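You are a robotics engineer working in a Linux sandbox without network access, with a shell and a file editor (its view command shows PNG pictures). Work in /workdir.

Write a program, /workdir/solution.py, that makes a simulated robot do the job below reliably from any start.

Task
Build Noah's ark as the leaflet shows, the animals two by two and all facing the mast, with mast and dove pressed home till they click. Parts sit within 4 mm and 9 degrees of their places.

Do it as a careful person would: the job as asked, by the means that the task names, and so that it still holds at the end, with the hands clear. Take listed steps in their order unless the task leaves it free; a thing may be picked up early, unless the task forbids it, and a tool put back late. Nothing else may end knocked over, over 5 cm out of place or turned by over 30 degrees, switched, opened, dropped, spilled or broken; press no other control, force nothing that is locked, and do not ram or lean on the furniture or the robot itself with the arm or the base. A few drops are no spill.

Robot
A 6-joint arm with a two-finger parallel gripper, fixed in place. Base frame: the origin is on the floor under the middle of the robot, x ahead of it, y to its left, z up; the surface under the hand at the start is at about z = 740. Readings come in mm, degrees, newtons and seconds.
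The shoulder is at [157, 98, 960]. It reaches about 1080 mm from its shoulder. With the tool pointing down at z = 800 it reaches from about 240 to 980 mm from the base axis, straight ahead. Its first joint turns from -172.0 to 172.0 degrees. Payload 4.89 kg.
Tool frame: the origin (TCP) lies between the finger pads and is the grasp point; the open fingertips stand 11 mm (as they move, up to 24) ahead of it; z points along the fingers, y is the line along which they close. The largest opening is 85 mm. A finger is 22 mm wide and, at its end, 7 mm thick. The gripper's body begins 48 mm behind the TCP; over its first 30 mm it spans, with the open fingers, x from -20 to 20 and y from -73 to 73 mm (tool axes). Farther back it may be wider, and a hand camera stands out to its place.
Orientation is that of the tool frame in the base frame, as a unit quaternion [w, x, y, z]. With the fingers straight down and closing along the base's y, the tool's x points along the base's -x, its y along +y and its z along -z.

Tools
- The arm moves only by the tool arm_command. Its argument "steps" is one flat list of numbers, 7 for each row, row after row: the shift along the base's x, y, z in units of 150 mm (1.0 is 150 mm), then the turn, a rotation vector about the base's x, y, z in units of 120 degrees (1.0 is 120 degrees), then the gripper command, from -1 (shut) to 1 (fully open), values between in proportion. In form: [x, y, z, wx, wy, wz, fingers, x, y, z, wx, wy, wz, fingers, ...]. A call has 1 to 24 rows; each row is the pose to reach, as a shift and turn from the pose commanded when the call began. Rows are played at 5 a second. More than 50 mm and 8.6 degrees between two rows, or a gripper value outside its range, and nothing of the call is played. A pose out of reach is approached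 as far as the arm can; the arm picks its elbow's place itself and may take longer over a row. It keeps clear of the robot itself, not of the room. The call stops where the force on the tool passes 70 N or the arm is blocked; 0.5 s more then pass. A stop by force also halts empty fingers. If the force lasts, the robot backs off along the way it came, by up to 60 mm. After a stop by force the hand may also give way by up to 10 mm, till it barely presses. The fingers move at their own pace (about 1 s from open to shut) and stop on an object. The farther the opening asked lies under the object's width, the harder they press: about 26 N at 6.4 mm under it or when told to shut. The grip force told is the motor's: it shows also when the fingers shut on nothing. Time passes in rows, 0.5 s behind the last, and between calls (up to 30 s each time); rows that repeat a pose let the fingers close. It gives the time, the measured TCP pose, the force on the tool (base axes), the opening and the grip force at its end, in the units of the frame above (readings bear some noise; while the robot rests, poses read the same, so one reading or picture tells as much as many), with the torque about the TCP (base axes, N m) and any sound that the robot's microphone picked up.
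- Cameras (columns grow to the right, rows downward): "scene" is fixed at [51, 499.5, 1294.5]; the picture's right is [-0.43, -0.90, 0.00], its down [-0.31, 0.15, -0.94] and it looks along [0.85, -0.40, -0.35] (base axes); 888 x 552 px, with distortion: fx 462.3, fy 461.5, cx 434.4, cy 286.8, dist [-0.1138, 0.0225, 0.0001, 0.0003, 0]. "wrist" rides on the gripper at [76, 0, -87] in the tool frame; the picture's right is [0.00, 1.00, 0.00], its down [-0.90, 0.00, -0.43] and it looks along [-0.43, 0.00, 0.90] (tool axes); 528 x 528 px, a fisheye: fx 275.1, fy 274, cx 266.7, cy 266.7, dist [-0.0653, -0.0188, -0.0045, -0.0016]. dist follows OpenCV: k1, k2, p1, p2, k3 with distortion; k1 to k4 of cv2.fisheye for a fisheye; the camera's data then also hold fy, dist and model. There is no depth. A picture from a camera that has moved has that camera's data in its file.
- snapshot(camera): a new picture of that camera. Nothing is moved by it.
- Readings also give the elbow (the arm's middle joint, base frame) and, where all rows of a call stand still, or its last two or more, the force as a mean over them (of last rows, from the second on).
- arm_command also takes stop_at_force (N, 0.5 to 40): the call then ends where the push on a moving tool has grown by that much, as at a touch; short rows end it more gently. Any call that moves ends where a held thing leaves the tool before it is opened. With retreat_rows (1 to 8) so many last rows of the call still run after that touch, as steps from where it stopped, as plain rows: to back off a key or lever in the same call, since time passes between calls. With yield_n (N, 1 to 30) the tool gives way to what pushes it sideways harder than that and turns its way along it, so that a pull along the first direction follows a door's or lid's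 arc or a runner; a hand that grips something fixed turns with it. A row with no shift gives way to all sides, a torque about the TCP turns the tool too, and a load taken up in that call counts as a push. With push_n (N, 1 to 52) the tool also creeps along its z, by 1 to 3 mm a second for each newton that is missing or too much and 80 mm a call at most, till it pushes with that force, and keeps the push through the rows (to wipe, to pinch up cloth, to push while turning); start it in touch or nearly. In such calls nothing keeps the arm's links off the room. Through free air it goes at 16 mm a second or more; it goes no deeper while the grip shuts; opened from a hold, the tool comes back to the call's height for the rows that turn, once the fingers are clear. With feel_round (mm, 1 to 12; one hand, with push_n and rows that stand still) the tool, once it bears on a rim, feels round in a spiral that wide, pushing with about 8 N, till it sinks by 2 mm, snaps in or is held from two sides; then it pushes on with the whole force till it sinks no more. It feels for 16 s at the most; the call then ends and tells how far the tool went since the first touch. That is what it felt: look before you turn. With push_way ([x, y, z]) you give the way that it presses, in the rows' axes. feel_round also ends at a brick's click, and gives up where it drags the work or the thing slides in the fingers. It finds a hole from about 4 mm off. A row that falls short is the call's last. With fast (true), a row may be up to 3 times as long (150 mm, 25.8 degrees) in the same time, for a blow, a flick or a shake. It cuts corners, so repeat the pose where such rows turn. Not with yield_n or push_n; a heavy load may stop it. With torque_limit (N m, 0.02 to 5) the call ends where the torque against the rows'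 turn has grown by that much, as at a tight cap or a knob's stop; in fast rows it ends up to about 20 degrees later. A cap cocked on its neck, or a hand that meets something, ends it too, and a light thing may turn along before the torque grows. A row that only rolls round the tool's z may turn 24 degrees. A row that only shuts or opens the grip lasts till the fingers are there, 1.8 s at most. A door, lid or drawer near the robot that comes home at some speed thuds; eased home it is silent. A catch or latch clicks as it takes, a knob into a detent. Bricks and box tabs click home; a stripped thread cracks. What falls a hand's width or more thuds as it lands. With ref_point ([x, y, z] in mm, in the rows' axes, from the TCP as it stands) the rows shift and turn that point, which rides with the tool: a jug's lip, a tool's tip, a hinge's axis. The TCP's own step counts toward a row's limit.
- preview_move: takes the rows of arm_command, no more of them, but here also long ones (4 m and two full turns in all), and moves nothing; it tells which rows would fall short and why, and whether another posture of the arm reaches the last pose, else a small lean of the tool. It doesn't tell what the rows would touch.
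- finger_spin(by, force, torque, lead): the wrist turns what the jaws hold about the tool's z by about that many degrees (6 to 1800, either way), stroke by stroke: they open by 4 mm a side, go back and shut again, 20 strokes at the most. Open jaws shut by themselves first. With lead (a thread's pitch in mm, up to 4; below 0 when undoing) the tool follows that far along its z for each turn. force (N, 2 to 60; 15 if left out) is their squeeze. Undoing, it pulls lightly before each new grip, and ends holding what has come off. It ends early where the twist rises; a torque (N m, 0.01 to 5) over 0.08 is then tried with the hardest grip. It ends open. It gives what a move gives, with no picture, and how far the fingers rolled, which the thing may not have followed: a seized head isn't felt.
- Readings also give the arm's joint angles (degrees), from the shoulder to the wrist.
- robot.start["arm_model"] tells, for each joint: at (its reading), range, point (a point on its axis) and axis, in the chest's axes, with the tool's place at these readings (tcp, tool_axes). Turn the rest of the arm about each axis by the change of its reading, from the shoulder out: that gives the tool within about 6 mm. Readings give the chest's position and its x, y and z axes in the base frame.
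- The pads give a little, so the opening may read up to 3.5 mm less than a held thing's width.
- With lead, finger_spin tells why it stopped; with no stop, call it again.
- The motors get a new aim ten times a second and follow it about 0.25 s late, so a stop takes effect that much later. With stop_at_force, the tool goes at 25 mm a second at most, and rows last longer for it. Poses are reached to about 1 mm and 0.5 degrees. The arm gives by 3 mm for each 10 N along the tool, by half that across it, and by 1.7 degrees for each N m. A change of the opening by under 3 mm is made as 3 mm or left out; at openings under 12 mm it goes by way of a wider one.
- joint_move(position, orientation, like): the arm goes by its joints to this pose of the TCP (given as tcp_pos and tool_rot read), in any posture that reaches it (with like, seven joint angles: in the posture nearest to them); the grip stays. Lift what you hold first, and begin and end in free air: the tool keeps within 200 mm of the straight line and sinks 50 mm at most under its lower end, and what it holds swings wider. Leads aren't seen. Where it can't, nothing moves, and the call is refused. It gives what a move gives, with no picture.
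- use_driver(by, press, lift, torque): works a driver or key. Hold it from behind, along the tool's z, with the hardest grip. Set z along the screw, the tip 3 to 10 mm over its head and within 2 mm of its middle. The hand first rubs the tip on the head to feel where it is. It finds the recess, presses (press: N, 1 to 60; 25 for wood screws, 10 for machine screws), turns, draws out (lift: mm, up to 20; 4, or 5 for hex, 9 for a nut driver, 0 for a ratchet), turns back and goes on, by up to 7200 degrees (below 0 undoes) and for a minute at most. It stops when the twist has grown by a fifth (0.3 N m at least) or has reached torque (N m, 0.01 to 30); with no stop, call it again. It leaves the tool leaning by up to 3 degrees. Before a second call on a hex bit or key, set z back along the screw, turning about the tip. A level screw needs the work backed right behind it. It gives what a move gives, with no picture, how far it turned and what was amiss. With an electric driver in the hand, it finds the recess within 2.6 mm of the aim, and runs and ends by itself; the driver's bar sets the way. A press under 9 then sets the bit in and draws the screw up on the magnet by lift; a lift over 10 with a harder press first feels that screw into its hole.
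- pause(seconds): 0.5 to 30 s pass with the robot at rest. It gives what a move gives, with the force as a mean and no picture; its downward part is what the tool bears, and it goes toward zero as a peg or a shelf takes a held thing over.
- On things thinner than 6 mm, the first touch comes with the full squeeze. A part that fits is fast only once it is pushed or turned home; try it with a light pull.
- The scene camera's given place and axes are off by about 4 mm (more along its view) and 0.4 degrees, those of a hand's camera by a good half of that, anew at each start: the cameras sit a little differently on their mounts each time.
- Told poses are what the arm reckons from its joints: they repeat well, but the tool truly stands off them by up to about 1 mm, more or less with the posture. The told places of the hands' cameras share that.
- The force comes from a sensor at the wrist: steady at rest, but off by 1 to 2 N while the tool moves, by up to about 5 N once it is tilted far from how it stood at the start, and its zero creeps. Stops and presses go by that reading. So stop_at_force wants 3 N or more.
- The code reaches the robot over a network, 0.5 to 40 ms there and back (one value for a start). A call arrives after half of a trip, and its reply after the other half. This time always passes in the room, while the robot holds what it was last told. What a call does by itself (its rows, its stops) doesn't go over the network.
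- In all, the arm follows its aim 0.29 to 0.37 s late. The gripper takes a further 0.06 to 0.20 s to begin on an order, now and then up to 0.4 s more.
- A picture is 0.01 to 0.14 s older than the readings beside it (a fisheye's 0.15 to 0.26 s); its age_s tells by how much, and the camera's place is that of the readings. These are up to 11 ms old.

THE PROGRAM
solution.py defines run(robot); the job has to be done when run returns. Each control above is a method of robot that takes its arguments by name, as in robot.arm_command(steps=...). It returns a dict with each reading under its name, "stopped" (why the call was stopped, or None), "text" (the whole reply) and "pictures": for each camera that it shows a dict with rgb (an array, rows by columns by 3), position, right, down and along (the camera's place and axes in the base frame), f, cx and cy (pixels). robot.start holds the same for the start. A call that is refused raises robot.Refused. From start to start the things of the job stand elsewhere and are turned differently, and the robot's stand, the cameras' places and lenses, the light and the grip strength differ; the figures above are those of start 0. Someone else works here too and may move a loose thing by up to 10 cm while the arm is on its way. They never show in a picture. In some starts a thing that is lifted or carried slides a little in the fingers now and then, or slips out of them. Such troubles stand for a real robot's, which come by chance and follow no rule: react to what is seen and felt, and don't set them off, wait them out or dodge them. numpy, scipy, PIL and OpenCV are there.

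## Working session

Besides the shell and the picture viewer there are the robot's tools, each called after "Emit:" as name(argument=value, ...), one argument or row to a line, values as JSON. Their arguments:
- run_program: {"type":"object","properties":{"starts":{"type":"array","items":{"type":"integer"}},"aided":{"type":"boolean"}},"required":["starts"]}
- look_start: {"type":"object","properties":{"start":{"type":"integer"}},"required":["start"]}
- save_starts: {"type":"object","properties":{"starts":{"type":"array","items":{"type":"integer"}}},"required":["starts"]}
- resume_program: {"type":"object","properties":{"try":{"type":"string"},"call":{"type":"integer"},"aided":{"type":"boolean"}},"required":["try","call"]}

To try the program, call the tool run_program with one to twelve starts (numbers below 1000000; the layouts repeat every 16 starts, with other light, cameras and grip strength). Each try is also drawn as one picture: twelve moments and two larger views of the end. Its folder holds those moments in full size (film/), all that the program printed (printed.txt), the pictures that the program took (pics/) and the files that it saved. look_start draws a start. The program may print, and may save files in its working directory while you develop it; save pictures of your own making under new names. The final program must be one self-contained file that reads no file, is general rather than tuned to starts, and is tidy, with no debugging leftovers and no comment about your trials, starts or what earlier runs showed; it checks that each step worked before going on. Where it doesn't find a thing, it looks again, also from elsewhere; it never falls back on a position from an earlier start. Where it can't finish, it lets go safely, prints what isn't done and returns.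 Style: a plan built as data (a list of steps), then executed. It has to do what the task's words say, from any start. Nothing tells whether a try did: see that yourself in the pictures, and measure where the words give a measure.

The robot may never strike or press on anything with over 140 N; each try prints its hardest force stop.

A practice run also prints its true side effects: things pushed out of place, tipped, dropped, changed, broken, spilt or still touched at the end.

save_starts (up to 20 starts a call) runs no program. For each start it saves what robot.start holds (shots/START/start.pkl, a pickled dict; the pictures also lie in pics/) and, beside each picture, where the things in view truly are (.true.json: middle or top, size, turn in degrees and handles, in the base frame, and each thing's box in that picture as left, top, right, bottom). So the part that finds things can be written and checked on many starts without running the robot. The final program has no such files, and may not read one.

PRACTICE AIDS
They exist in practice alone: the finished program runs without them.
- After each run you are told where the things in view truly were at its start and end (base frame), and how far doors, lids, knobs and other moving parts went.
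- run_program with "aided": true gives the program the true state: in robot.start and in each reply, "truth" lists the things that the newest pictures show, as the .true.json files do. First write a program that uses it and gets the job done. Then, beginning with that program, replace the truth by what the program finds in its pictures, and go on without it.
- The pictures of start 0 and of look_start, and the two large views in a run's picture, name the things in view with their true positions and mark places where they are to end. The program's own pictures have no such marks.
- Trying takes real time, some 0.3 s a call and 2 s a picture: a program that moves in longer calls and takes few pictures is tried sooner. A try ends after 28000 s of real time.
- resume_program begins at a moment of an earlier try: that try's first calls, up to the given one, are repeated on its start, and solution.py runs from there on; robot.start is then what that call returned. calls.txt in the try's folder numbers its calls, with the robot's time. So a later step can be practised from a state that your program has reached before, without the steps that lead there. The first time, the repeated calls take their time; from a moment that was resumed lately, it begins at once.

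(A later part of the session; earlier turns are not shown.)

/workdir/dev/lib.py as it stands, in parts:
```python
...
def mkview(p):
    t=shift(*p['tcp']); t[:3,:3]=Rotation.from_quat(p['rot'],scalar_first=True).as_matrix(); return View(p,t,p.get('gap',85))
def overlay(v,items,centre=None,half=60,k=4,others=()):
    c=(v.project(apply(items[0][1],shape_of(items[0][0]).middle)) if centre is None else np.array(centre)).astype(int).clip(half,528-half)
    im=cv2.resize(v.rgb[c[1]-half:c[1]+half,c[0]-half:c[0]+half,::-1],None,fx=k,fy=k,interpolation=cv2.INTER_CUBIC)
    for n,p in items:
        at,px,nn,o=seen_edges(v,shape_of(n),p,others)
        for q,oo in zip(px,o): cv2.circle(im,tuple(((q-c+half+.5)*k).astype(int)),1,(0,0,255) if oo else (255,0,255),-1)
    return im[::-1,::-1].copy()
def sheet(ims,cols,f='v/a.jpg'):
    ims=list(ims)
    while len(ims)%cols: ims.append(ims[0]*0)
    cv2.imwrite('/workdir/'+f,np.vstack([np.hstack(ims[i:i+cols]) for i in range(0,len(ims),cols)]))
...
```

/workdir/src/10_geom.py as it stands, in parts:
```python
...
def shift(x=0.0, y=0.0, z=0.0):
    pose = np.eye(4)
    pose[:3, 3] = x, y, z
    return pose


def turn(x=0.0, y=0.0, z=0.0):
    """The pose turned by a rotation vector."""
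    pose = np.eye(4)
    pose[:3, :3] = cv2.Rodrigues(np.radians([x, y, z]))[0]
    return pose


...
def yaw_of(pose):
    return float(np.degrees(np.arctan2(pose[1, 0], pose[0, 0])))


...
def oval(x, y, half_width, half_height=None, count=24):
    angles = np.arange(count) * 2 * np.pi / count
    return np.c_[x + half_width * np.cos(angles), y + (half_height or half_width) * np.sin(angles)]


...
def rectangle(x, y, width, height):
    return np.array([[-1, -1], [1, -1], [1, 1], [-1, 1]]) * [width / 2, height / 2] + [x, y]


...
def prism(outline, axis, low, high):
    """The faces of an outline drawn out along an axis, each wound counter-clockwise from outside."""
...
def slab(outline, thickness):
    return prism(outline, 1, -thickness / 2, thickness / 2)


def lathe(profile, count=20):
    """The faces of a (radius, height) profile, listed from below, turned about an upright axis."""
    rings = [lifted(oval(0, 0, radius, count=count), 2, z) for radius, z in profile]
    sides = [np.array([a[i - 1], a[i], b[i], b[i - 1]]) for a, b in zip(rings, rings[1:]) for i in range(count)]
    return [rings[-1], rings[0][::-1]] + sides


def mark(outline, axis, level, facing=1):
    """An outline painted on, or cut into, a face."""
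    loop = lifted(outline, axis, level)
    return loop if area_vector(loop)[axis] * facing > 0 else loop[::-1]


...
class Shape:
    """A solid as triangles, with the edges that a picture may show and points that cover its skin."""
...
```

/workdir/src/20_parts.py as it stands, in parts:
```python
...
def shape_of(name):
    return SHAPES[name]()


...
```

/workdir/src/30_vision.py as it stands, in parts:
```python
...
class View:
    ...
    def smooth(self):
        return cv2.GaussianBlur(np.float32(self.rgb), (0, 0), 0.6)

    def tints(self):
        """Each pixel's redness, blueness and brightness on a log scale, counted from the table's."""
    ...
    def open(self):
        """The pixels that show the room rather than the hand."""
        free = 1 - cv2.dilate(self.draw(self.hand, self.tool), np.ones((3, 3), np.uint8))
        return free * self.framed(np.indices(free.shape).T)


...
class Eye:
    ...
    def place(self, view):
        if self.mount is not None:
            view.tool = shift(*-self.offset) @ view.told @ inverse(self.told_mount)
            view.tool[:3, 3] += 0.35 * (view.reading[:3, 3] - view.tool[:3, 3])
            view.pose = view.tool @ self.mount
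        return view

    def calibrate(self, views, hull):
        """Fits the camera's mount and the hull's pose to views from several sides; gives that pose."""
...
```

```bash
cd /workdir && cat src/20_parts.py src/30_vision.py
```

```text
# ---------------------------------------------------------------- the kit
# A part's origin is the middle of its foot; x is the way it faces and z is up. The hull's x points to the mast.

DECK_RIM = mirrored([(232, 0), (215.4, 39.7), (192.1, 62.1), (165, 72)])
DECK_OUTLINE = DECK_RIM + [(x, -y) for x, y in reversed(DECK_RIM) if y]
RACK_SLOTS = (("gable", -110), ("wall", -55), ("gable", 0), ("wall", 55), ("rainbow", 110))
RACK_FLOOR = 5.0
STAND_FLOOR = 5.0


def hull_shape():
    holes = ([rectangle(x, 0, 7.8, 77.5) for x in (-36, 36)]
             + [rectangle(x, y, 38.2, 16.3) for x in (-141, -88, 88, 141) for y in (-27, 27)]
             + [oval(-187, y, 11.5) for y in (-21, 21)] + [oval(187, 0, 6.7, count=12)]
             + [rectangle(x, 60, 23.2, 10) for x in (-45.5, 45.5)])
    keel = prism(np.array(DECK_OUTLINE) * [0.86, 0.7], 2, 0, 37)
    return Shape(prism(DECK_OUTLINE, 2, 37, DECK) + keel, [mark(h, 2, DECK) for h in holes], 5, edges_above=45)


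def rack_shape():
    widths = {"gable": 80, "wall": 104, "rainbow": 116}
    slots = [mark(rectangle(0, y, widths[name], 10 if name == "rainbow" else 8), 2, 22) for name, y in RACK_SLOTS]
    return Shape(prism(rectangle(0, 0, 135, 260), 2, 0, 22), slots, 6)


def stand_shape():
    return Shape(prism(rectangle(0, 0, 56, 56), 2, 0, 22), [mark(oval(0, 0, 7.2, count=12), 2, 22)], 4)


def leaflet_shape():
    """A leaflet on its easel, with the middle of its lower edge as the origin."""
    return Shape(prism([(0, 0), (135, 268), (200, 0)], 0, -210, 210), spacing=10)


def easel_shape():
    """An easel seen from behind, with the middle of its foot's near edge as the origin."""
    fins = [face for x in (-130, 127) for face in prism([(5, 2), (195, 2), (88, 210)], 0, x, x + 3)]
    sheet = prism([(0, 0), (203, 0), (66, 268), (63, 267), (198, 2), (0, 2)], 0, -210, 210)
    return Shape(sheet + fins, spacing=10)


def animal(outlines, paint):
    return Shape(slab(merged(rectangle(0, 5, 36, 10), *outlines), 14), side_marks(paint, 14))


def lion_shape():
    return animal([oval(10.5, 36, 11.5), oval(-3.5, 26.5, 15, 8), stroke((-16.3, 30), (-19.5, 42), 2),
                   rectangle(6, 17, 6, 18), rectangle(-12.8, 17, 6, 18)], [oval(12, 35.3, 6.6, count=14)])


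def elephant_shape():
    return animal([oval(10.5, 39, 9.2), oval(-5.2, 33, 15.8, 13.8), stroke((18, 38), (19.3, 19), 3),
                   rectangle(4.1, 17, 8.4, 20), rectangle(-12.6, 17, 8.8, 20)], [])


def sheep_shape():
    wool = [oval(x, 33.4, 5.3) for x in (5.2, -3, -11.4)]
    return animal([oval(15.7, 35.2, 5.8, 4.8), oval(-2.8, 26.8, 15.8, 9.8), *wool,
                   rectangle(5.9, 15, 5, 14), rectangle(-10.9, 15, 5, 14)], [oval(16, 35, 5.1, 4.2, 12)])


def giraffe_shape():
    spots = [oval(x, z, 2.2, count=8) for x, z in
             ((10.8, 65), (9.6, 57), (8.2, 49), (4, 38), (-4, 42), (-3, 35), (-11, 39))]
    return animal([oval(-3, 38.2, 14.6, 8.2), stroke((7.4, 39.5), (11.9, 72.5), 3.8), oval(15.2, 74.5, 7.8, 4.6),
                   stroke((10.5, 78), (9.9, 82.7), 1.3), rectangle(6.9, 22, 5.3, 28),
                   rectangle(-12.4, 22, 5.5, 28)], spots)


def dove_shape():
    bird = merged(oval(0, 21, 11.8, 7), oval(10, 27, 4.6), np.array([(13.5, 29), (18.3, 26.4), (13.5, 25.2)]),
                  np.array([(-6.6, 24), (-9.2, 41.2), (-1.1, 40), (5.5, 25)]),
                  np.array([(-6, 24.3), (-15.9, 28.7), (-17.8, 23.2), (-8, 17.6)]))
    return Shape(slab(bird, 12) + lathe([(9.5, 0), (9.5, 16)]))


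def doll_shape():
    head = [(9.5 * np.cos(a), 44.5 + 9.5 * np.sin(a)) for a in np.radians([-50, -25, 0, 22, 44, 64, 82])]
    return Shape(lathe([(10.25, 0), (10.25, 29.5), *head]))


def gable_shape():
    half = [(38, 0), (38, 43.5), (31.6, 48.6), (29.6, 44.5), (29.6, 29), (22.4, 29), (22.4, 49), (19.8, 58), (0, 73.8)]
    door = np.r_[oval(0, 33.5, 9)[:13], [(-9, 9.5), (9, 9.5)]]
    return Shape(slab(mirrored(half), 6), side_marks([door, oval(0, 55.7, 4.5, count=12)], 6))


def wall_shape():
    half = [(50, 39), (50, 0), (41.6, 0), (39.6, 6), (39.6, 20), (32.4, 20), (32.4, 6), (30.4, 0)]
    return Shape(slab(mirrored(half), 6), side_marks([oval(x, 21.5, 4.5, count=12) for x in (-18, 0, 18)], 6))


def roof_shape():
    return Shape(prism(mirrored([(5, 53), (5, 35), (44, 4), (44, 0), (0, 33)]), 0, -54, 54))


def rainbow_shape():
    outer, inner = (np.r_[[(r, 0)], oval(0, 59, r, count=40)[:21], [(-r, 0)]] for r in (56, 35))
    return Shape(slab(np.r_[outer, inner[::-1]], 8))


def mast_shape():
    return Shape(lathe([(6, 0), (6, 82), (4, 82), (4, 123), (2.5, 126)]))


def ring_shape():
    return Shape(lathe([(15, 0), (15, 15)]), [mark(oval(0, 0, 4.7, count=14), 2, 15)])


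SHAPES = {"hull": hull_shape, "rack": rack_shape, "stand": stand_shape, "leaflet": leaflet_shape,
          "easel": easel_shape, "lion": lion_shape, "elephant": elephant_shape, "sheep": sheep_shape,
          "giraffe": giraffe_shape, "dove": dove_shape, "blue doll": doll_shape, "purple doll": doll_shape,
          "gable": gable_shape, "wall": wall_shape, "roof": roof_shape, "rainbow": rainbow_shape,
          "mast": mast_shape, "ring": ring_shape}


@lru_cache(None)
def shape_of(name):
    return SHAPES[name]()


def fingertip(gap):
    """How far the fingertips stand ahead of the TCP at an opening."""
    return np.sqrt(57.5 ** 2 - (gap / 2 - 5.7) ** 2) - 33


def hand_boxes(gap):
    """Boxes round the gripper in the tool's axes, as lowest and highest corners; the pads come first."""
    y, tip = gap / 2, fingertip(gap)
    finger = [((-11, y, tip - 38), (11, y + 8, tip)),
              ((-9, y + 8, tip - 38), (9, y + 14, tip - 3)),
              ((-19.5, y + 0.5, tip - 75), (19.5, y + 16, tip - 37.5)),
              ((-14, y + 15, tip - 62), (14, y + 32, tip - 42)),
              ((-14, y + 15, tip - 80), (14, y / 2 + 52, tip - 56))]
    fingers = [box for (a, b, c), (d, e, f) in finger for box in (((a, b, c), (d, e, f)), ((a, -e, c), (d, -b, f)))]
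    half = 65 + gap / 10
    return np.array(fingers + [((-20, -half, -100), (20, half, -52)), ((-52, -40, -280), (39, 40, -76)),
                               ((40, -20, -125), (102, 20, -72))])


@lru_cache(None)
def hand_shape(gap):
    boxes = hand_boxes(gap)[:-1]
    return Shape([face for low, high in boxes
                  for face in prism(rectangle(*(low + high)[:2] / 2, *(high - low)[:2]), 2, low[2], high[2])], spacing=30)


# ---------------------------------------------------------------- seeing

PAINTS = {}


def sample(image, pixels, interpolation=cv2.INTER_LINEAR):
    pixels = np.float32(pixels)
    return cv2.remap(image, pixels[..., 0], pixels[..., 1], interpolation)


class View:
    """A wrist picture with the tool's pose at that moment."""

    def __init__(self, picture, reading, gap):
        self.rgb, self.lens, self.gap = np.asarray(picture["rgb"]), Lens(picture), gap
        self.told = shift(*picture["position"])
        axes = np.array([picture["right"], picture["down"], picture["along"]])
        self.told[:3, :3] = Rotation.from_matrix(axes.T).as_matrix()
        self.reading, self.tool, self.pose = reading, reading, self.told
        self.hand = hand_shape(round(gap))

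    def project(self, points):
        return self.lens.project(apply(inverse(self.pose), points))

    def framed(self, pixels):
        return np.linalg.norm(pixels - self.lens.centre, axis=-1) < 0.46 * len(self.rgb)

    @cached_property
    def smooth(self):
        return cv2.GaussianBlur(np.float32(self.rgb), (0, 0), 0.6)

    def tints(self):
        """Each pixel's redness, blueness and brightness on a log scale, counted from the table's."""
        red, green, blue = np.log(self.smooth + 12).transpose(2, 0, 1)
        tints = np.dstack([red - green, blue - green, np.log(self.smooth.mean(2) + 12)])
        some = tints[::3, ::3].reshape(-1, 3)
        table = np.float32([-0.15, 0.1, 5.1])
        for width in (0.13, 0.08, 0.05):
            near = (np.linalg.norm(some[:, :2] - table[:2], axis=1) < width) & (some[:, 2] > 4.4)
            table = np.median(some[near], axis=0) if near.sum() > 20 else table
        return tints - table

    @cached_property
    def paints(self):
        """For each paint, how likely each pixel shows it (0 to 255)."""
        tints, odds = self.tints(), {}
        for name, (mean, whitening) in PAINTS.items():
            matrix = np.zeros((3, 3), np.float32)
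            matrix[np.tril_indices(3)] = whitening
            far = cv2.transform(tints, np.c_[matrix, -matrix @ mean]) ** 2 @ np.ones(3, np.float32)
            odds[name] = np.linalg.det(matrix) ** 0.5 / (1 + far / 7) ** 5
        total = sum(odds.values()) + 0.02
        return {name: np.uint8(255 * odd / total) for name, odd in odds.items()}

    def likeness(self, paints):
        return sum(np.float32(self.paints[paint]) for paint in paints) / 255

    def draw(self, shape, pose, corner=(0, 0), size=None):
        """A shape's silhouette in a window of the picture."""
        mask = np.zeros(self.rgb.shape[:2] if size is None else (size[1], size[0]), np.uint8)
        pixels = self.project(apply(pose, shape.triangles)) - corner
        (ax, ay), (bx, by) = (pixels[:, 1:] - pixels[:, :1]).transpose(1, 2, 0)
        for triangle in np.int32(pixels[ax * by < ay * bx] * 16):
            cv2.fillConvexPoly(mask, triangle, 1, shift=4)
        return mask

    @cached_property
    def open(self):
        """The pixels that show the room rather than the hand."""
        free = 1 - cv2.dilate(self.draw(self.hand, self.tool), np.ones((3, 3), np.uint8))
        return free * self.framed(np.indices(free.shape).T)


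def seen_edges(view, shape, pose, others=()):
    """The shape's edge points that nothing hides, with their pixels, outward normals and which are outline."""
    eye = view.pose[:3, 3]
    at, way, outline = shape.edges_from(apply(inverse(pose), eye))
    points = apply(pose, at)
    pixels = view.project(points)
    keep = view.framed(pixels)
    for solid, place in ((shape, pose), (view.hand, view.tool), *others):
        back = inverse(place)
        keep[keep] = ~solid.hides(apply(back, eye), apply(back, points[keep]))
    along = view.project(apply(pose, at + 0.1 * way)) - pixels
    keep &= np.linalg.norm(along, axis=1) * np.linalg.norm(points - eye, axis=1) > 0.03 * view.lens.focal[0]
    return at[keep], pixels[keep], unit(along[keep])[:, ::-1] * [-1, 1], outline[keep]


class Match:
    """Where a view shows a shape's edges, searched within some pixels of where a pose puts them."""

    def __init__(self, view, shape, pose, reach, paints=(), others=()):
        at, pixels, normals, outline = seen_edges(view, shape, pose, others)
        self.view, self.at, self.normals, self.outline = view, at, normals, outline
        self.pixels, self.weights = pixels, np.zeros(len(at))
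        if not len(at):
            return
        steps = np.arange(-reach - 2, reach + 2.1, 0.5)
        lines = pixels[:, None] + normals[:, None] * steps[:, None]
        beside = normals[:, None, ::-1] * [-0.8, 0.8]
        colours = sum(sample(view.smooth, lines + beside * side, cv2.INTER_CUBIC) for side in (-1, 0, 1)).clip(1) / 3
        slope = np.linalg.norm(colours[:, 4:-2] - colours[:, 2:-4], axis=2)
        steps, height = steps[4:-4], slope[:, 1:-1]
        merit = ((height >= slope[:, 2:]) & (height > slope[:, :-2]) & (height > 5)) * np.sqrt(height)
        merit = merit * np.exp(-(steps / reach) ** 2)
        if paints:
            like = sample(view.likeness(paints), lines)
            merit[outline] *= (0.4 + (like[:, :-8] - like[:, 8:]).clip(-0.2))[outline]
        i, j = np.arange(len(at)), merit.argmax(1)
        before, peak, after = slope[i, j], slope[i, j + 1], slope[i, j + 2]
        found = steps[j] + (0.25 * (before - after) / (before - 2 * peak + after - 1e-6)).clip(-0.5, 0.5)
        # Edges between two colours are drawn more sharply than edges between light and shade.
        coloured = (np.linalg.norm(unit(colours[i, j]) - unit(colours[i, j + 8]), axis=1) / 0.06 - 0.5).clip(0, 1)
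        self.pixels = pixels + normals * found[:, None] + np.outer(1 - coloured, [0.15, 0.4])
        self.weights = (merit[i, j] > 0) * (0.35 + 0.65 * coloured)
        inner, outer = colours[i, j].sum(1), colours[i, j + 8].sum(1)
        self.glare = (inner - outer) / (inner + outer)

    def errors(self, pose, swell=(0, 0), camera=None):
        relative = inverse(self.view.pose if camera is None else camera) @ pose
        return ((self.view.lens.project(apply(relative, self.at)) - self.pixels) * self.normals).sum(1) + swell[0] * self.outline + swell[1] * self.glare


def solve(errors, values, spread, tolerance):
    """Least squares that discounts outliers and keeps each value within about its spread of zero."""
    stiffness = (0.8 / np.maximum(spread, 1e-4)) ** 2
    for _ in range(3):
        error = errors(values)
        slopes = np.array([(errors(values + step) - error) / 1e-3 for step in np.eye(len(values)) * 1e-3])
        weighted = slopes / (1 + (error / tolerance) ** 2)
        values = values - np.linalg.solve(weighted @ slopes.T + np.diag(stiffness), weighted @ error + stiffness * values)
    return values


def fit(name, pose, views, freedom, others=(), reaches=(5, 3, 2), frame=None):
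    """The pose that best explains the edges, and the share of the edges that it explains.

    Freedom tells how far it may shift and turn in a frame, by default the base's axes at the thing's foot.
    """
    frame = shift(*pose[:3, 3]) if frame is None else frame
    relative, values = inverse(frame) @ pose, np.zeros(8)
    for reach in reaches:
        matches = [Match(view, shape_of(name), pose, reach, COATS[name], others) for view in views]
        matches = [match for match in matches if match.weights.any()]
        if not matches:
            return pose, 0.0

        def errors(v):
            trial = frame @ nudge(v[:6]) @ relative
            return np.concatenate([match.errors(trial, v[6:]) * match.weights for match in matches])

        values = solve(errors, values, np.r_[freedom, 0.3, 1], reach / 5)
        pose = frame @ nudge(values[:6]) @ relative
    fit.last = values
    agreed = np.concatenate([(abs(match.errors(pose, values[6:])) < 1) & (match.weights > 0) for match in matches])
    return pose, float(agreed.mean())


class Eye:
    """The wrist camera, and how it truly sits on the tool."""

    def __init__(self):
        self.told_mount = self.mount = self.offset = None

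    def place(self, view):
        if self.mount is not None:
            view.tool = shift(*-self.offset) @ view.told @ inverse(self.told_mount)
            view.tool[:3, 3] += 0.35 * (view.reading[:3, 3] - view.tool[:3, 3])
            view.pose = view.tool @ self.mount
        return view

    def calibrate(self, views, hull):
        """Fits the camera's mount and the hull's pose to views from several sides; gives that pose."""
        system = np.concatenate([np.c_[view.reading[:3, :3], np.eye(3)] for view in views] + [0.1 * np.eye(6)[3:]])
        gaps = np.concatenate([view.told[:3, 3] - view.reading[:3, 3] for view in views] + [np.zeros(3)])
        arm, self.offset = np.linalg.lstsq(system, gaps, rcond=None)[0].reshape(2, 3)
        self.told_mount = self.mount = shift(*arm)
        turns = Rotation.from_matrix([(inverse(view.reading) @ view.told)[:3, :3] for view in views])
        self.told_mount[:3, :3] = turns.mean().as_matrix()
        values = np.zeros(14)
        for reach in (10, 6, 3, 2, 2):
            matches = [Match(self.place(view), shape_of("hull"), hull @ nudge(values[6:12]), reach, COATS["hull"]) for view in views]

            def errors(v):
                mount, pose = self.told_mount @ nudge(v[:6]), hull @ nudge(v[6:12])
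                return np.concatenate([m.errors(pose, v[12:], m.view.tool @ mount) * m.weights for m in matches])

            values = solve(errors, values, [3, 3, 5, 1, 1, 1, 20, 20, 0.1, 0.1, 0.1, 5, 0.3, 1], reach / 5)
            self.mount = self.told_mount @ nudge(values[:6])
        self.last = values
        for view in views:
            self.place(view)
        return hull @ nudge(values[6:12])
```

```bash
cd /workdir && cat src/40_arm.py dev/lib.py dev/t3.py
```

```text
# ---------------------------------------------------------------- the arm

class Trouble(Exception):
    """A step did not go as it should."""


def hand_at(point, yaw, lean=0.0):
    """The tool pointing down at a point; the camera looks toward the yaw, and a lean tips the fingers that way."""
    return shift(*point) @ turn(z=yaw) @ turn(y=180 - lean)


class Kinematics:
    """The arm's links, in the elbow-up posture in which it starts."""

    LOW = np.array([-165, -60, 10, 15, 25, -172])
    HIGH = np.array([165, 108, 152, 205, 155, 172])

    def __init__(self, start):
        model = start["arm_model"]
        points = np.array(model["point"]) + start["chest position"]
        tcp = np.array(model["tcp"]) + start["chest position"]
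        across = np.array(model["axis"][1])
        self.root = points[0]
        self.upper, self.fore, self.link = (np.linalg.norm(np.cross(points[b] - points[a], across))
                                            for a, b in ((1, 3), (3, 4), (4, 6)))
        self.link = abs((points[6] - points[5]) @ model["axis"][5])
        self.side = (points[5] - points[0]) @ across
        self.hand = (tcp - points[5]) @ model["axis"][6]

    def frames(self, q):
        """The poses of the elbow, the first wrist joint and the tool."""
        elbow = shift(*self.root) @ turn(z=q[0]) @ turn(y=q[1]) @ shift(z=self.upper) @ turn(y=q[2])
        wrist = elbow @ shift(z=self.fore) @ turn(y=-q[3])
        tool = wrist @ shift(self.link, self.side) @ turn(x=90 - q[4]) @ turn(z=-q[5]) @ shift(z=-self.hand)
        return elbow, wrist, tool @ turn(y=180)

    def joints(self, tool):
        """The joint angles for a tool pose, or None where it is out of reach."""
        centre = tool[:3, 3] - self.hand * tool[:3, 2] - self.root
        radius = np.hypot(centre[0], centre[1])
        if radius < self.side + 100:
            return None
        pan = np.degrees(np.arctan2(centre[1], centre[0]) - np.arcsin(self.side / radius))
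        back = turn(z=-pan)[:3, :3]
        centre, axes = back @ centre, back @ tool[:3, :3]
        pitch = np.arctan2(axes[0, 2], -axes[2, 2])
        x, z = centre[0] - self.link * np.cos(pitch), centre[2] - self.link * np.sin(pitch)
        cosine = (x * x + z * z - self.upper ** 2 - self.fore ** 2) / (2 * self.upper * self.fore)
        if abs(cosine) > 1:
            return None
        bend = np.arccos(cosine)
        lean = np.arctan2(x, z) - np.arctan2(self.fore * np.sin(bend), self.upper + self.fore * cosine)
        link = np.array([np.cos(pitch), 0, np.sin(pitch)]) @ axes
        q = np.r_[pan, np.degrees([lean, bend, lean + bend + pitch, np.arccos(axes[1, 2]),
                                   np.arctan2(link[1], -link[0])])]
        return q if (q >= self.LOW).all() and (q <= self.HIGH).all() else None


class Arm:
    """Plays tool poses on the robot and keeps track of the commanded pose."""

    OPEN = 85.0

    def __init__(self, robot):
        self.robot, self.links = robot, Kinematics(robot.start)
        self.reply, self.opening, self.heard = robot.start, self.OPEN, ""
        self.pose = self.measured

    @property
    def measured(self):
        pose = shift(*self.reply["tcp_pos"])
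        pose[:3, :3] = Rotation.from_quat(np.roll(self.reply["tool_rot"], -1)).as_matrix()
        return pose

    @property
    def gap(self):
        return self.reply["finger_gap"]

    @property
    def force(self):
        return np.array(self.reply.get("mean force", self.reply["wrist_force"]))

    def line(self, goal, step=40.0, start=None):
        """Rows along a straight line."""
        start = self.pose if start is None else start
        way, spin = goal[:3, 3] - start[:3, 3], turn_between(start, goal)
        count = int(max(np.linalg.norm(way) / step, np.linalg.norm(spin) / 8)) + 1
        return [shift(*(start[:3, 3] + way * part)) @ turn(*(spin * part)) @ shift(*-start[:3, 3]) @ start
                for part in np.arange(1, count + 1) / count]

    def play(self, poses, opening=None, **options):
        """Runs through the poses; gives why the arm stopped early, or None."""
        self.opening = self.opening if opening is None else float(np.clip(opening, 0, self.OPEN))
        for first in range(0, len(poses), 24):
            rows, origin = poses[first:first + 24], self.pose
            steps = [[*(pose[:3, 3] - origin[:3, 3]) / 150, *turn_between(origin, pose) / 120,
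                      2 * self.opening / self.OPEN - 1] for pose in rows]
            self.reply = self.robot.arm_command(steps=np.ravel(steps).tolist(), **options)
            self.heard += str(self.reply.get("sound", ""))
            self._follow(rows[-1])
            if self.reply["stopped"]:
                return self.reply["stopped"]
        return None

    def _follow(self, aim):
        measured = self.measured
        distance, angle = apart(aim, measured)
        trust = 1.0 if distance > 2 or angle > 1 else 0.2
        self.pose = turn(*turn_between(aim, measured) * trust) @ aim
        self.pose[:3, 3] = aim[:3, 3] + (measured[:3, 3] - aim[:3, 3]) * trust

    def move(self, goal, step=40.0, opening=None, **options):
        return self.play(self.line(goal, step), opening, **options)

    def grip(self, opening):
        self.play([self.pose], opening)

    def rest(self):
        self.reply = self.robot.pause(seconds=0.5)


import pickle,sys,time,glob
for f in sorted(glob.glob('/workdir/src/*.py')): exec(compile(open(f).read(),f,'exec'))
np.set_printoptions(precision=2,suppress=True,linewidth=170)
def mkview(p):
    t=shift(*p['tcp']); t[:3,:3]=Rotation.from_quat(p['rot'],scalar_first=True).as_matrix(); return View(p,t,p.get('gap',85))
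def overlay(v,items,centre=None,half=60,k=4,others=()):
    c=(v.project(apply(items[0][1],shape_of(items[0][0]).middle)) if centre is None else np.array(centre)).astype(int).clip(half,528-half)
    im=cv2.resize(v.rgb[c[1]-half:c[1]+half,c[0]-half:c[0]+half,::-1],None,fx=k,fy=k,interpolation=cv2.INTER_CUBIC)
    for n,p in items:
        at,px,nn,o=seen_edges(v,shape_of(n),p,others)
        for q,oo in zip(px,o): cv2.circle(im,tuple(((q-c+half+.5)*k).astype(int)),1,(0,0,255) if oo else (255,0,255),-1)
    return im[::-1,::-1].copy()
def sheet(ims,cols,f='v/a.jpg'):
    ims=list(ims)
    while len(ims)%cols: ims.append(ims[0]*0)
    cv2.imwrite('/workdir/'+f,np.vstack([np.hstack(ims[i:i+cols]) for i in range(0,len(ims),cols)]))
TN={'ark hull':'hull','cabin gable':'gable','cabin wall':'wall','cabin roof':'roof','blue peg doll':'blue doll','purple peg doll':'purple doll'}
def truepose(t):
    n=TN.get(t['name'],t['name'].split()[-1]); return n,shift(*t['centre'][:2],t['foot_top_z'][0])@turn(z=t['yaw'])@shift(-shape_of(n).middle[0])
exec(open('dev/lib.py').read())
import collections; COATS=collections.defaultdict(tuple)
e=Eye(); V=[mkview(pickle.load(open(f'runs/003_start0/cal_{i}.pkl','rb'))) for i in range(12)]
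t=time.time(); H=e.calibrate(V,shift(752,91,740)@turn(z=-89)); print(time.time()-t,e.last,e.mount[:3,3],e.offset)
L=lambda *n:[e.place(mkview(pickle.load(open(f'runs/004_start0/{k}.pkl','rb')))) for k in n]
ims=[]
F=[9,9,3,2,2,9]
R=shift(703,472,740)@turn(z=-79)
for n,p,vs,h in (('lion',shift(575,10,740)@turn(z=90),L('lion_0','lion_1','lion_2','lion_3'),60),('elephant',shift(575,10,740)@turn(z=90),L('elephant_0','elephant_1','elephant_2','elephant_3'),60),('sheep',shift(575,9,740)@turn(z=90),L('sheep_0','sheep_1','sheep_2','sheep_3'),60),
  ('giraffe',shift(575,8,740)@turn(z=90),L('giraffe_0','giraffe_1','giraffe_2','giraffe_3'),90),('dove',shift(575,10,740)@turn(z=-90),L('dove_0','dove_1','dove_2','dove_3'),60),('blue doll',shift(575,10,740),L('blue_0','blue_1','blue_2','blue_3'),60),
  ('gable',shift(575,10,740)@turn(z=90),L('gable_0','gable_1'),90),('wall',shift(519,10,740)@turn(z=90),L('wall_0','wall_0'),90),('roof',shift(556,-389,740)@turn(z=134),L('roof_2','roof_0','roof_1'),90),
  ('mast',shift(686.5,-244.5,745),L('mast_0','mast_1','mast_2'),120),('stand',shift(686.5,-244.5,740)@turn(z=4),L('mast_0','mast_1','mast_2'),60),('ring',shift(851,-276,740),L('ring_0','ring_1'),45),
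  ('rainbow',R@shift(0,112,5),L('rack_2','rack_3','rack_4'),120),('rack',R,L('rack_2','rack_4','rack_1'),180),('easel',shift(900,296,740)@turn(z=-90),L('board_1','board_0','board_2'),180)):
    t=time.time(); oth=[(shape_of('rack'),R)] if n=='rainbow' else [(shape_of('stand'),shift(686.5,-244.5,740))] if n=='mast' else []
    q,s=fit(n,p,vs,F,oth,reaches=(10,5,3,2)); print(n,len(shape_of(n).triangles),q[:3,3],round(yaw_of(q),1),fit.last[3:],round(s,2),round(time.time()-t,2)); ims.append(overlay(vs[1],[(n,q)],half=h,k=180/h,others=oth))
sheet(ims,5)
```

```bash
cd /workdir && cat dev/explore3.py; ls runs/005_start1 runs/005_start1/film | head -40; ls runs/004_start0; cat shots/0/*.true.json | head -60; ls shots/0
```

```text
import pickle
def run(robot):
    a=Arm(robot); K=a.links; T=robot.start['truth']; PICS={}
    def go(p,step=40,w=None,**kw):
        s=a.move(p,step,w,**kw)
        if s: print('STOP',s,a.reply['tcp_pos'])
    def jgo(p,w=None):
        while K.joints(p) is None and np.hypot(p[0,3],p[1,3])>600: p=shift(*(-10*unit(p[:2,3]-K.root[:2])))@p
        if K.joints(p) is None: print('skip',p[:3,3]); return
        q0,q1=K.joints(a.pose),K.joints(p)
        for n in range(1,99):
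            R=[K.frames(q0+(q1-q0)*i/n)[2] for i in range(n+1)]
            if all(apart(u,v)[0]<45 and apart(u,v)[1]<8 for u,v in zip(R,R[1:])): break
        s=a.play(R[1:],w)
        if s: print('STOP',s,a.reply['text'])
    def snap(name):
        r=robot.snapshot(camera='wrist'); p=dict(r['pictures']['wrist']); p['tcp']=a.reply['tcp_pos']; p['rot']=a.reply['tool_rot']; p['gap']=a.gap; p['truth']=r.get('truth'); PICS[name]=p
        if name=='sweep_0': print(r.keys(),a.reply.keys())
    h=[t for t in T if t['name']=='ark hull'][0]; H=shift(*h['centre'][:2],740)@turn(z=h['yaw'])
    jgo(shift(z=1100-a.pose[2,3])@a.pose)
    for i,az in enumerate((-25,20,65)): jgo(turn(z=az)@hand_at([560,0,1100],0)); a.rest(); snap(f'sweep_{i}')
    for i,(x,y,z,yaw,lean) in enumerate(((-140,-20,190,0,0),(-100,-20,150,90,0),(0,-60,170,90,25),(0,-20,160,-140,0),(100,-20,150,90,0),(140,-20,190,180,0))):
        jgo(H@hand_at([x,y,z],yaw,lean)); a.rest(); snap(f'cal_{i}')
    for i,(x,y,z,yaw) in enumerate(((300,0,230,60),(450,-190,210,90),(270,-190,210,90),(90,-190,210,90),(-90,-190,210,90),(-270,-190,210,90),(-440,-190,210,90),(-280,0,230,90))):
        jgo(H@hand_at([x,y,z],yaw)); a.rest(); snap(f'survey_{i}')
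    pickle.dump(PICS,open('pics.pkl','wb'))
    T=PICS['survey_3']['truth']+PICS['survey_4']['truth']; T=list({(t['name'],tuple(t['centre'])):t for t in T}.values())
    L=[t for t in T if 'wooden' in t['name'] and 400<np.hypot(*t['centre'][:2])<850 and apply(inverse(H),t['centre'])[1]<-110]
    L.sort(key=lambda t:-min(np.hypot(*(np.array(t['centre'])-u['centre'])[:2]) for u in T if u is not t))
    for t in L[:3]:
        c=t['centre'][:2]; yaw=(t['yaw']+70)%180-70; z=790 if 'gir' in t['name'] else 784
        jgo(hand_at([*c,920],yaw),36); go(hand_at([*c,z],yaw),20); a.grip(0)
        def tell(s):
            r=robot.snapshot(camera='wrist'); u=[u for u in r['truth'] if u['name']==t['name']]
            u=min(u,key=lambda u:np.linalg.norm(u['centre']-a.pose[:3,3])) if u else None
            print(t['name'][7:],s,a.gap,a.reply['gripper_force'],u and (apply(inverse(a.measured),u['centre']).round(1).tolist(),u['tilt']),end=' | ')
        tell('a'); go(hand_at([*c,900],yaw),20); jgo(H@hand_at([0,-100,170],90)); jgo(hand_at([*c,900],yaw)); tell('b'); print()
        go(hand_at([*c,z+15],yaw),20); go(hand_at([*c,z],yaw),5,stop_at_force=5); a.grip(36); go(hand_at([*c,920],yaw))
runs/005_start1:
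calls.txt
film
film.png
pics
pics.pkl
printed.txt
solution.py

runs/005_start1/film:
00_0s.png
01_15s.png
02_21s.png
03_35s.png
04_46s.png
05_51s.png
06_63s.png
07_68s.png
08_80s.png
09_91s.png
10_97s.png
11_108s.png
blue_0.pkl
blue_1.pkl
blue_2.pkl
blue_3.pkl
blue_4.pkl
blue_5.pkl
blue_held.pkl
board_0.pkl
board_1.pkl
board_2.pkl
calls.txt
dove_0.pkl
dove_1.pkl
dove_2.pkl
dove_3.pkl
dove_4.pkl
dove_5.pkl
dove_held.pkl
elephant_0.pkl
elephant_1.pkl
elephant_2.pkl
elephant_3.pkl
elephant_held.pkl
film
film.png
gable_0.pkl
gable_1.pkl
gable_held.pkl
giraffe_0.pkl
giraffe_1.pkl
giraffe_2.pkl
giraffe_3.pkl
giraffe_held.pkl
lion_0.pkl
lion_1.pkl
lion_2.pkl
lion_3.pkl
lion_held.pkl
mast_0.pkl
mast_1.pkl
mast_2.pkl
pics
printed.txt
purple_0.pkl
purple_1.pkl
purple_2.pkl
purple_3.pkl
purple_4.pkl
purple_5.pkl
purple_held.pkl
rack_0.pkl
rack_1.pkl
rack_2.pkl
rack_3.pkl
rack_4.pkl
ring_0.pkl
ring_1.pkl
roof_0.pkl
roof_1.pkl
roof_2.pkl
sheep_0.pkl
sheep_1.pkl
sheep_2.pkl
sheep_3.pkl
sheep_held.pkl
solution.py
wall_0.pkl
wall_held.pkl
pics
start.pklcat: 'shots/0/*.true.json': No such file or directory
```

View /workdir/start0/pics/000_scene.png

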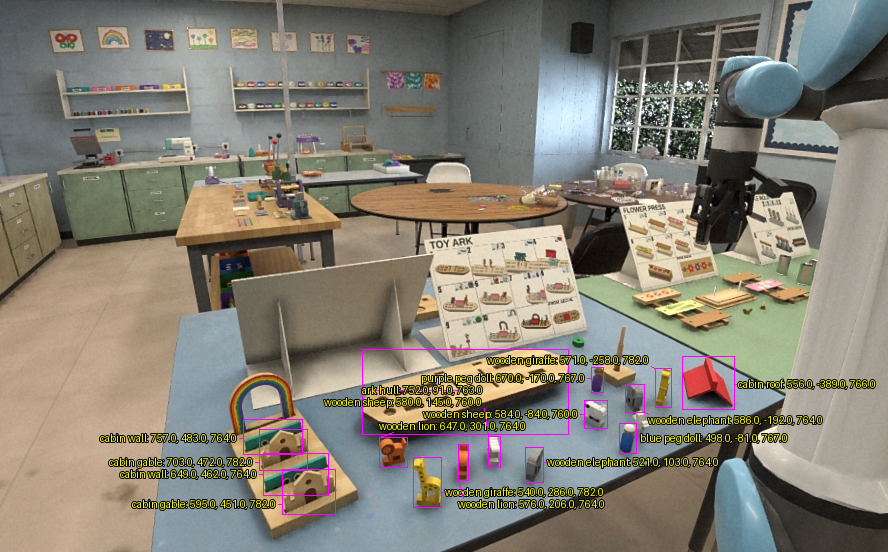

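```bash
cd /workdir && cat > dev/t4.py <<'E'
exec(open('dev/lib.py').read())
P=pickle.load(open(f'runs/005_start{sys.argv[1]}/pics.pkl','rb'))
print(P.keys()); print(P['survey_3']['truth'][:2])
sheet([P[k]['rgb'][::-1,::-1,::-1] for k in P if 'cal' not in k]+[P['cal_2']['rgb'][::-1,::-1,::-1]],4)
E
python dev/t4.py 6; cat runs/005_start6/calls.txt | head -20
```

```text
dict_keys(['sweep_0', 'sweep_1', 'sweep_2', 'cal_0', 'cal_1', 'cal_2', 'cal_3', 'cal_4', 'cal_5', 'survey_0', 'survey_1', 'survey_2', 'survey_3', 'survey_4', 'survey_5', 'survey_6', 'survey_7'])
[{'name': 'ark hull', 'centre': [714.0, 467.0, 763.0], 'size': [464.0, 144.0, 46.0], 'yaw': -45.0, 'tilt': 0, 'foot_top_z': [740.0, 786.0]}, {'name': 'cabin gable', 'centre': [338.0, 627.0, 782.0], 'size': [76.0, 6.0, 74.0], 'yaw': -46.0, 'tilt': 0, 'foot_top_z': [745.0, 819.0]}]
1 1.6 s arm_command
2 4.3 s arm_command
3 5.3 s pause
4 5.3 s snapshot
5 8.0 s arm_command
6 9.0 s pause
7 9.0 s snapshot
8 11.9 s arm_command
9 12.9 s pause
10 12.9 s snapshot
11 16.6 s arm_command
12 17.6 s pause
13 17.6 s snapshot
14 20.7 s arm_command
15 21.7 s pause
16 21.7 s snapshot
17 23.2 s arm_command
18 24.2 s pause
19 24.2 s snapshot
20 28.3 s arm_command
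```

View /workdir/v/a.jpg

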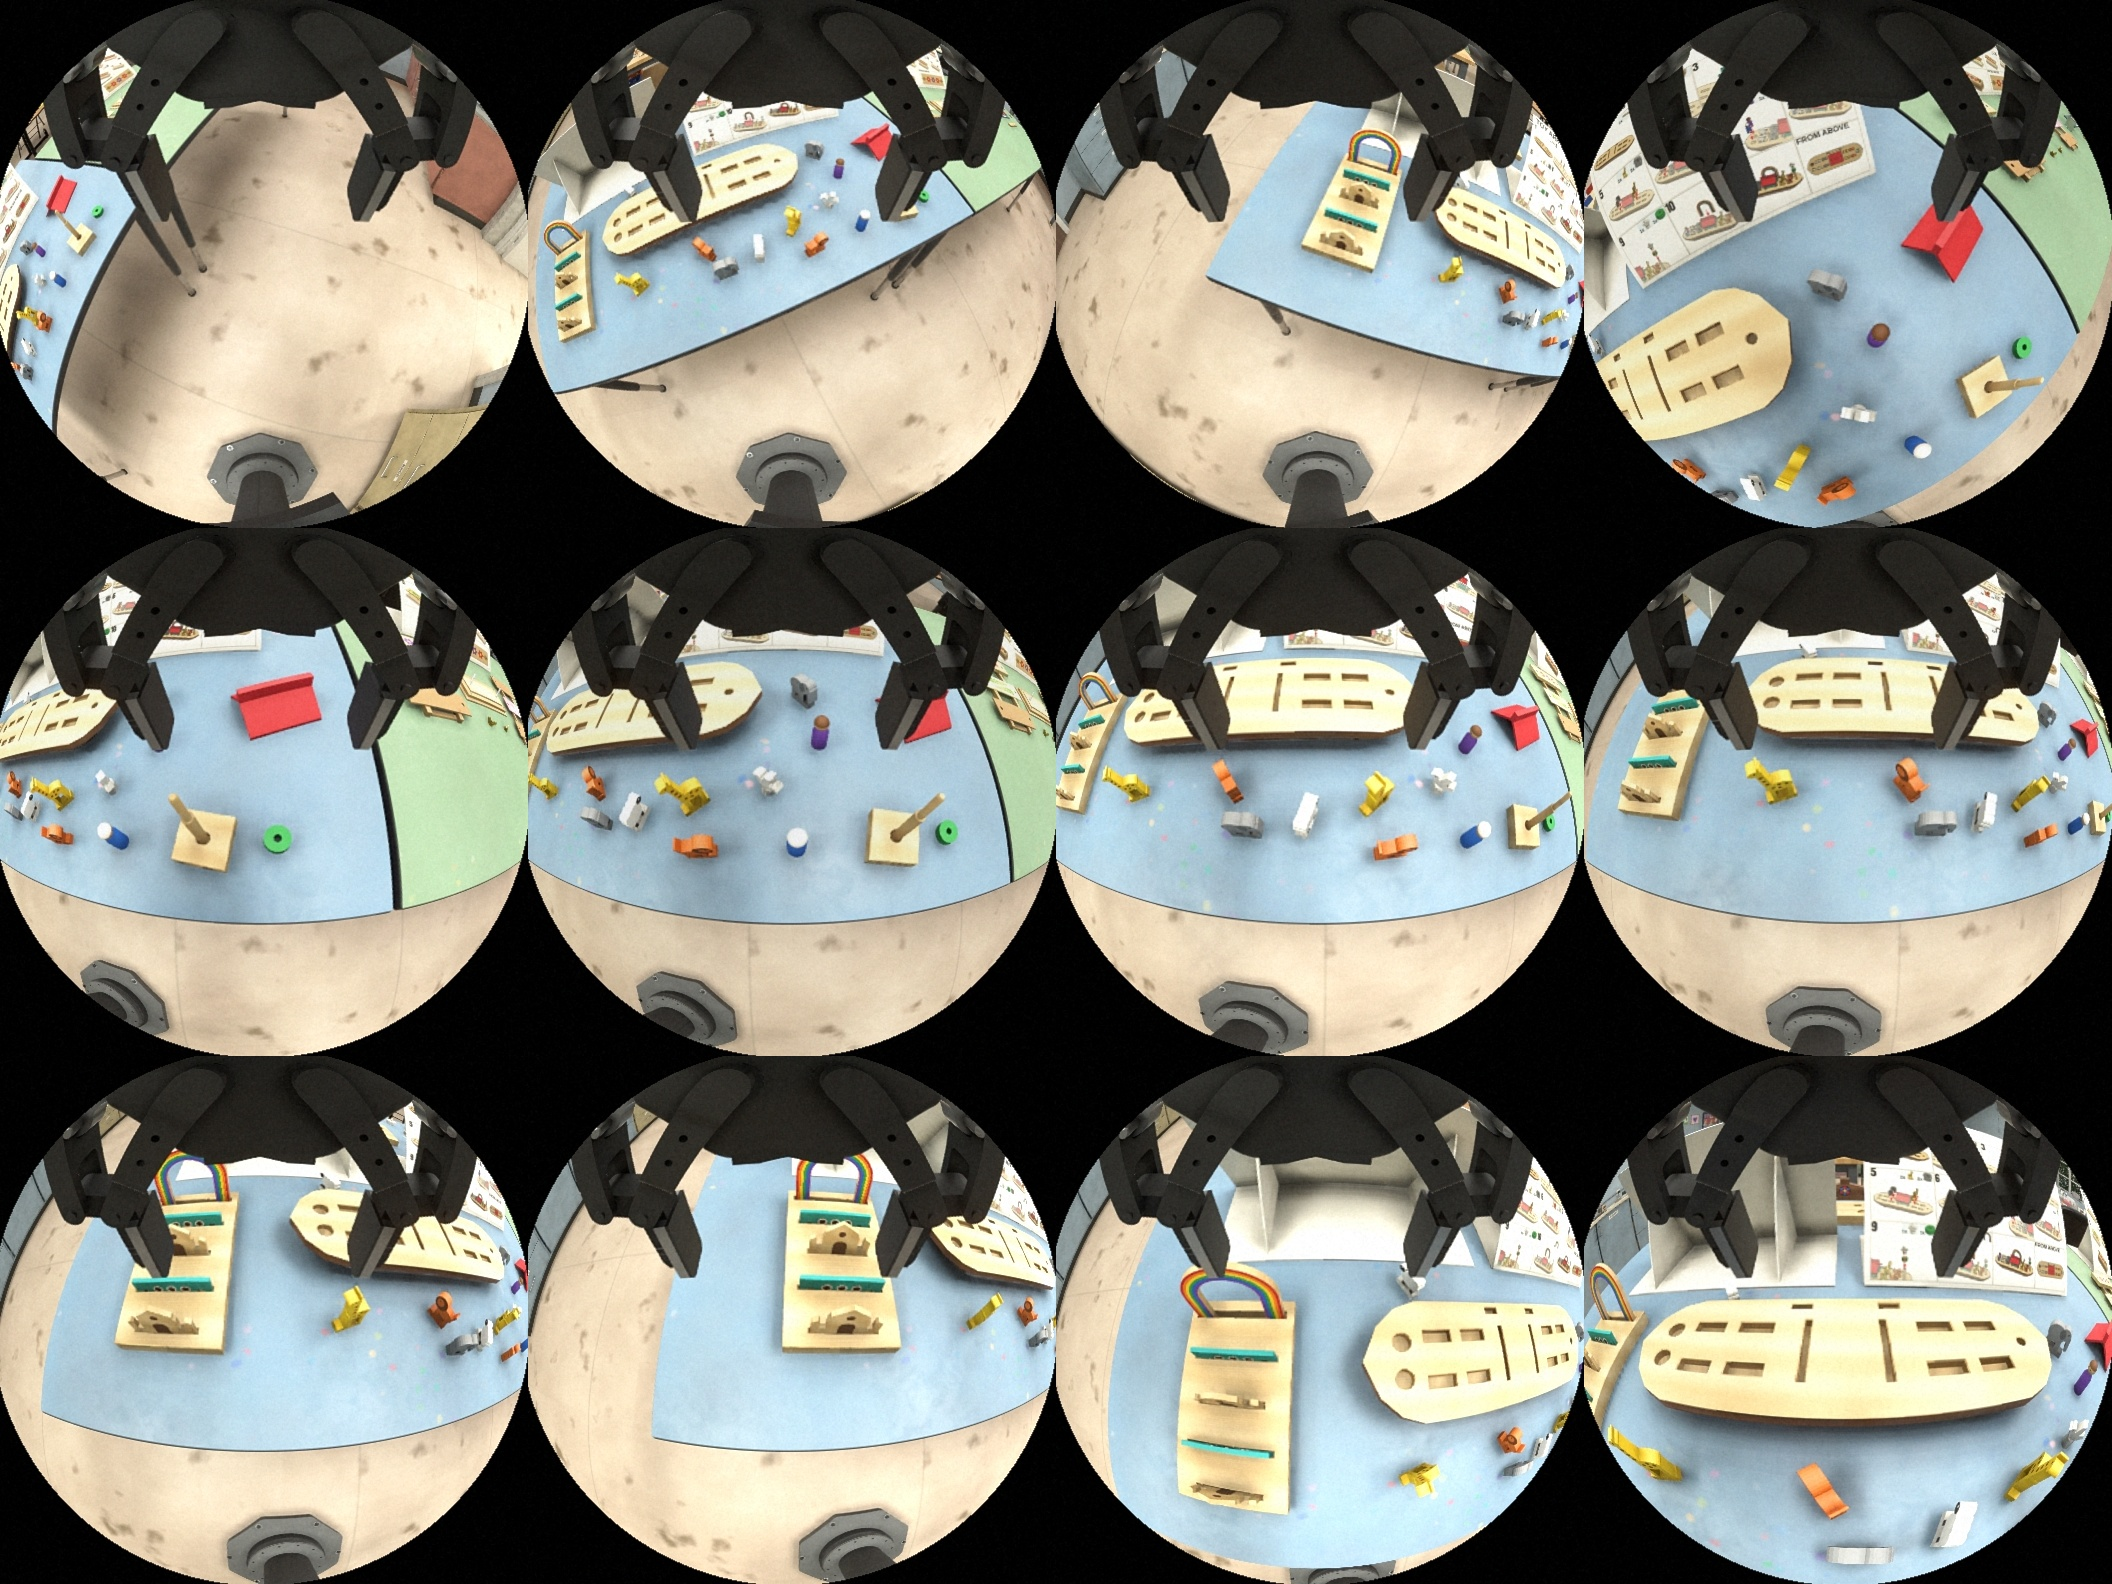

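```bash
cd /workdir && python - <<'E'
import pickle
s=pickle.load(open('shots/0/start.pkl','rb')); print(s['arm_model']['range'])
E
cat > dev/t5.py <<'E'
exec(open('dev/lib.py').read())
for s in (1,4,6,9,13,15):
    P=pickle.load(open(f'runs/005_start{s}/pics.pkl','rb')); out=[]
    for k,p in P.items():
        v=mkview(p); r,g,b=np.log(v.smooth[200,200]+12); raw=np.array([r-g,b-g,np.log(v.smooth[200,200].mean()+12)]); out.append(raw-v.tints()[200,200])
    out=np.array(out); print(s); print((out.T*100).round().astype(int))
E
python dev/t5.py
cat > dev/t6.py <<'E'
exec(open('dev/lib.py').read())
import collections; COATS=collections.defaultdict(tuple)
e=Eye(); V=[mkview(pickle.load(open(f'runs/003_start0/cal_{i}.pkl','rb'))) for i in range(12)]
H=e.calibrate(V,shift(752,91,740)@turn(z=-89))
L=lambda *n:[e.place(mkview(pickle.load(open(f'runs/004_start0/{k}.pkl','rb')))) for k in n]
SHAPES['ring']=lambda:Shape(lathe([(15, 0), (15, 16)]), [mark(oval(0, 0, 5, count=14), 2, 16)])
SHAPES['stand']=lambda:Shape(prism(rectangle(0, 0, 60, 60), 2, 0, 22), [mark(oval(0, 0, 7.2, count=12), 2, 22)], 4)
def rb():
    outer, inner = (np.r_[[(r, 0)], oval(0, 62, r, count=40)[:21], [(-r, 0)]] for r in (56, 35))
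    return Shape(slab(np.r_[outer, inner[::-1]], 8))
SHAPES['rainbow']=rb
R=shift(703,472,740)@turn(z=-79); ims=[]
for n,p,vs,h in (('stand',shift(686.5,-244.5,740)@turn(z=4),L('mast_0','mast_1','mast_2'),60),('ring',shift(851,-276,740),L('ring_0','ring_1'),45),('rainbow',R@shift(0,112,5),L('rack_2','rack_3','rack_4'),120)):
    oth=[(shape_of('rack'),R)] if n=='rainbow' else []
    q,s=fit(n,p,vs,[9,9,3,.1,.1,9],oth,reaches=(10,5,3,2)); print(n,q[:3,3],round(yaw_of(q),1),fit.last[3:],round(s,2)); ims+=[overlay(v,[(n,q)],half=h,k=180/h,others=oth) for v in vs]
sheet(ims,4)
E
python dev/t6.py
```

```text
[[-170.0, 170.0], [-95.0, 112.0], [0.0, 0.0], [2.0, 164.0], [-66.0, 273.0], [-170.0, 170.0], [-175.0, 175.0]]
1
[[ -6  -5  -5  -5  -5  -5  -5  -5  -5  -5  -6  -5  -5  -5  -5  -5  -5]
 [  2   2   2   1   1   1   2   2   2   2   2   2   2   2   2   2   2]
 [538 534 544 527 526 525 523 532 523 537 537 534 539 531 535 541 532]]
4
[[ -7  -6  -6  -7  -6  -6  -7  -6  -6  -7  -7  -7  -6  -6  -6  -6  -7]
 [  6   6   6   6   6   6   6   6   6   6   6   6   6   6   6   5   6]
 [523 520 513 505 513 507 514 517 513 513 518 524 513 517 515 510 507]]
6
[[-14 -14 -14 -14 -14 -13 -15 -14 -14 -14 -14 -14 -14 -14 -14 -14 -14]
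 [  7   7   7   7   7   7   8   7   8   7   7   7   7   7   6   6   6]
 [542 537 540 526 534 533 529 537 522 524 536 530 539 533 538 544 540]]
9
[[-16 -15 -15 -16 -15 -15 -16 -15 -16 -16 -16 -16 -16 -15 -15 -15 -15]
 [  9   9   9   9   9   9   9   9   9   9   9   9   9   9   9   9   9]
 [528 528 520 514 519 515 524 514 518 521 523 529 522 520 520 523 522]]
13
[[ -8  -8  -8  -8  -8  -7  -9  -7  -7  -8  -8  -8  -7  -7  -8  -7  -8]
 [  2   2   2   2   2   1   2   1   1   1   2   2   1   1   1   1   2]
 [517 511 507 493 500 507 503 508 502 516 512 514 504 494 500 501 501]]
15
[[-10  -9  -9 -10  -9  -9 -10  -9 -10 -10 -10 -10 -10  -9  -9  -9 -10]
 [  5   5   4   5   5   5   5   5   5   5   6   6   5   5   5   5   5]
 [520 517 514 508 519 506 519 515 520 518 523 524 515 525 524 518 509]]
stand [ 686.65 -243.76  740.36] 3.4 [ 0.01  0.02 -0.55 -0.29 -0.61] 0.9
ring [ 847.39 -273.15  740.85] 4.2 [ 0.   -0.    4.17  0.17  1.05] 0.85
rainbow [811.66 493.03 751.95] -78.9 [-0.04 -0.02  0.07 -0.01  0.65] 0.91
```

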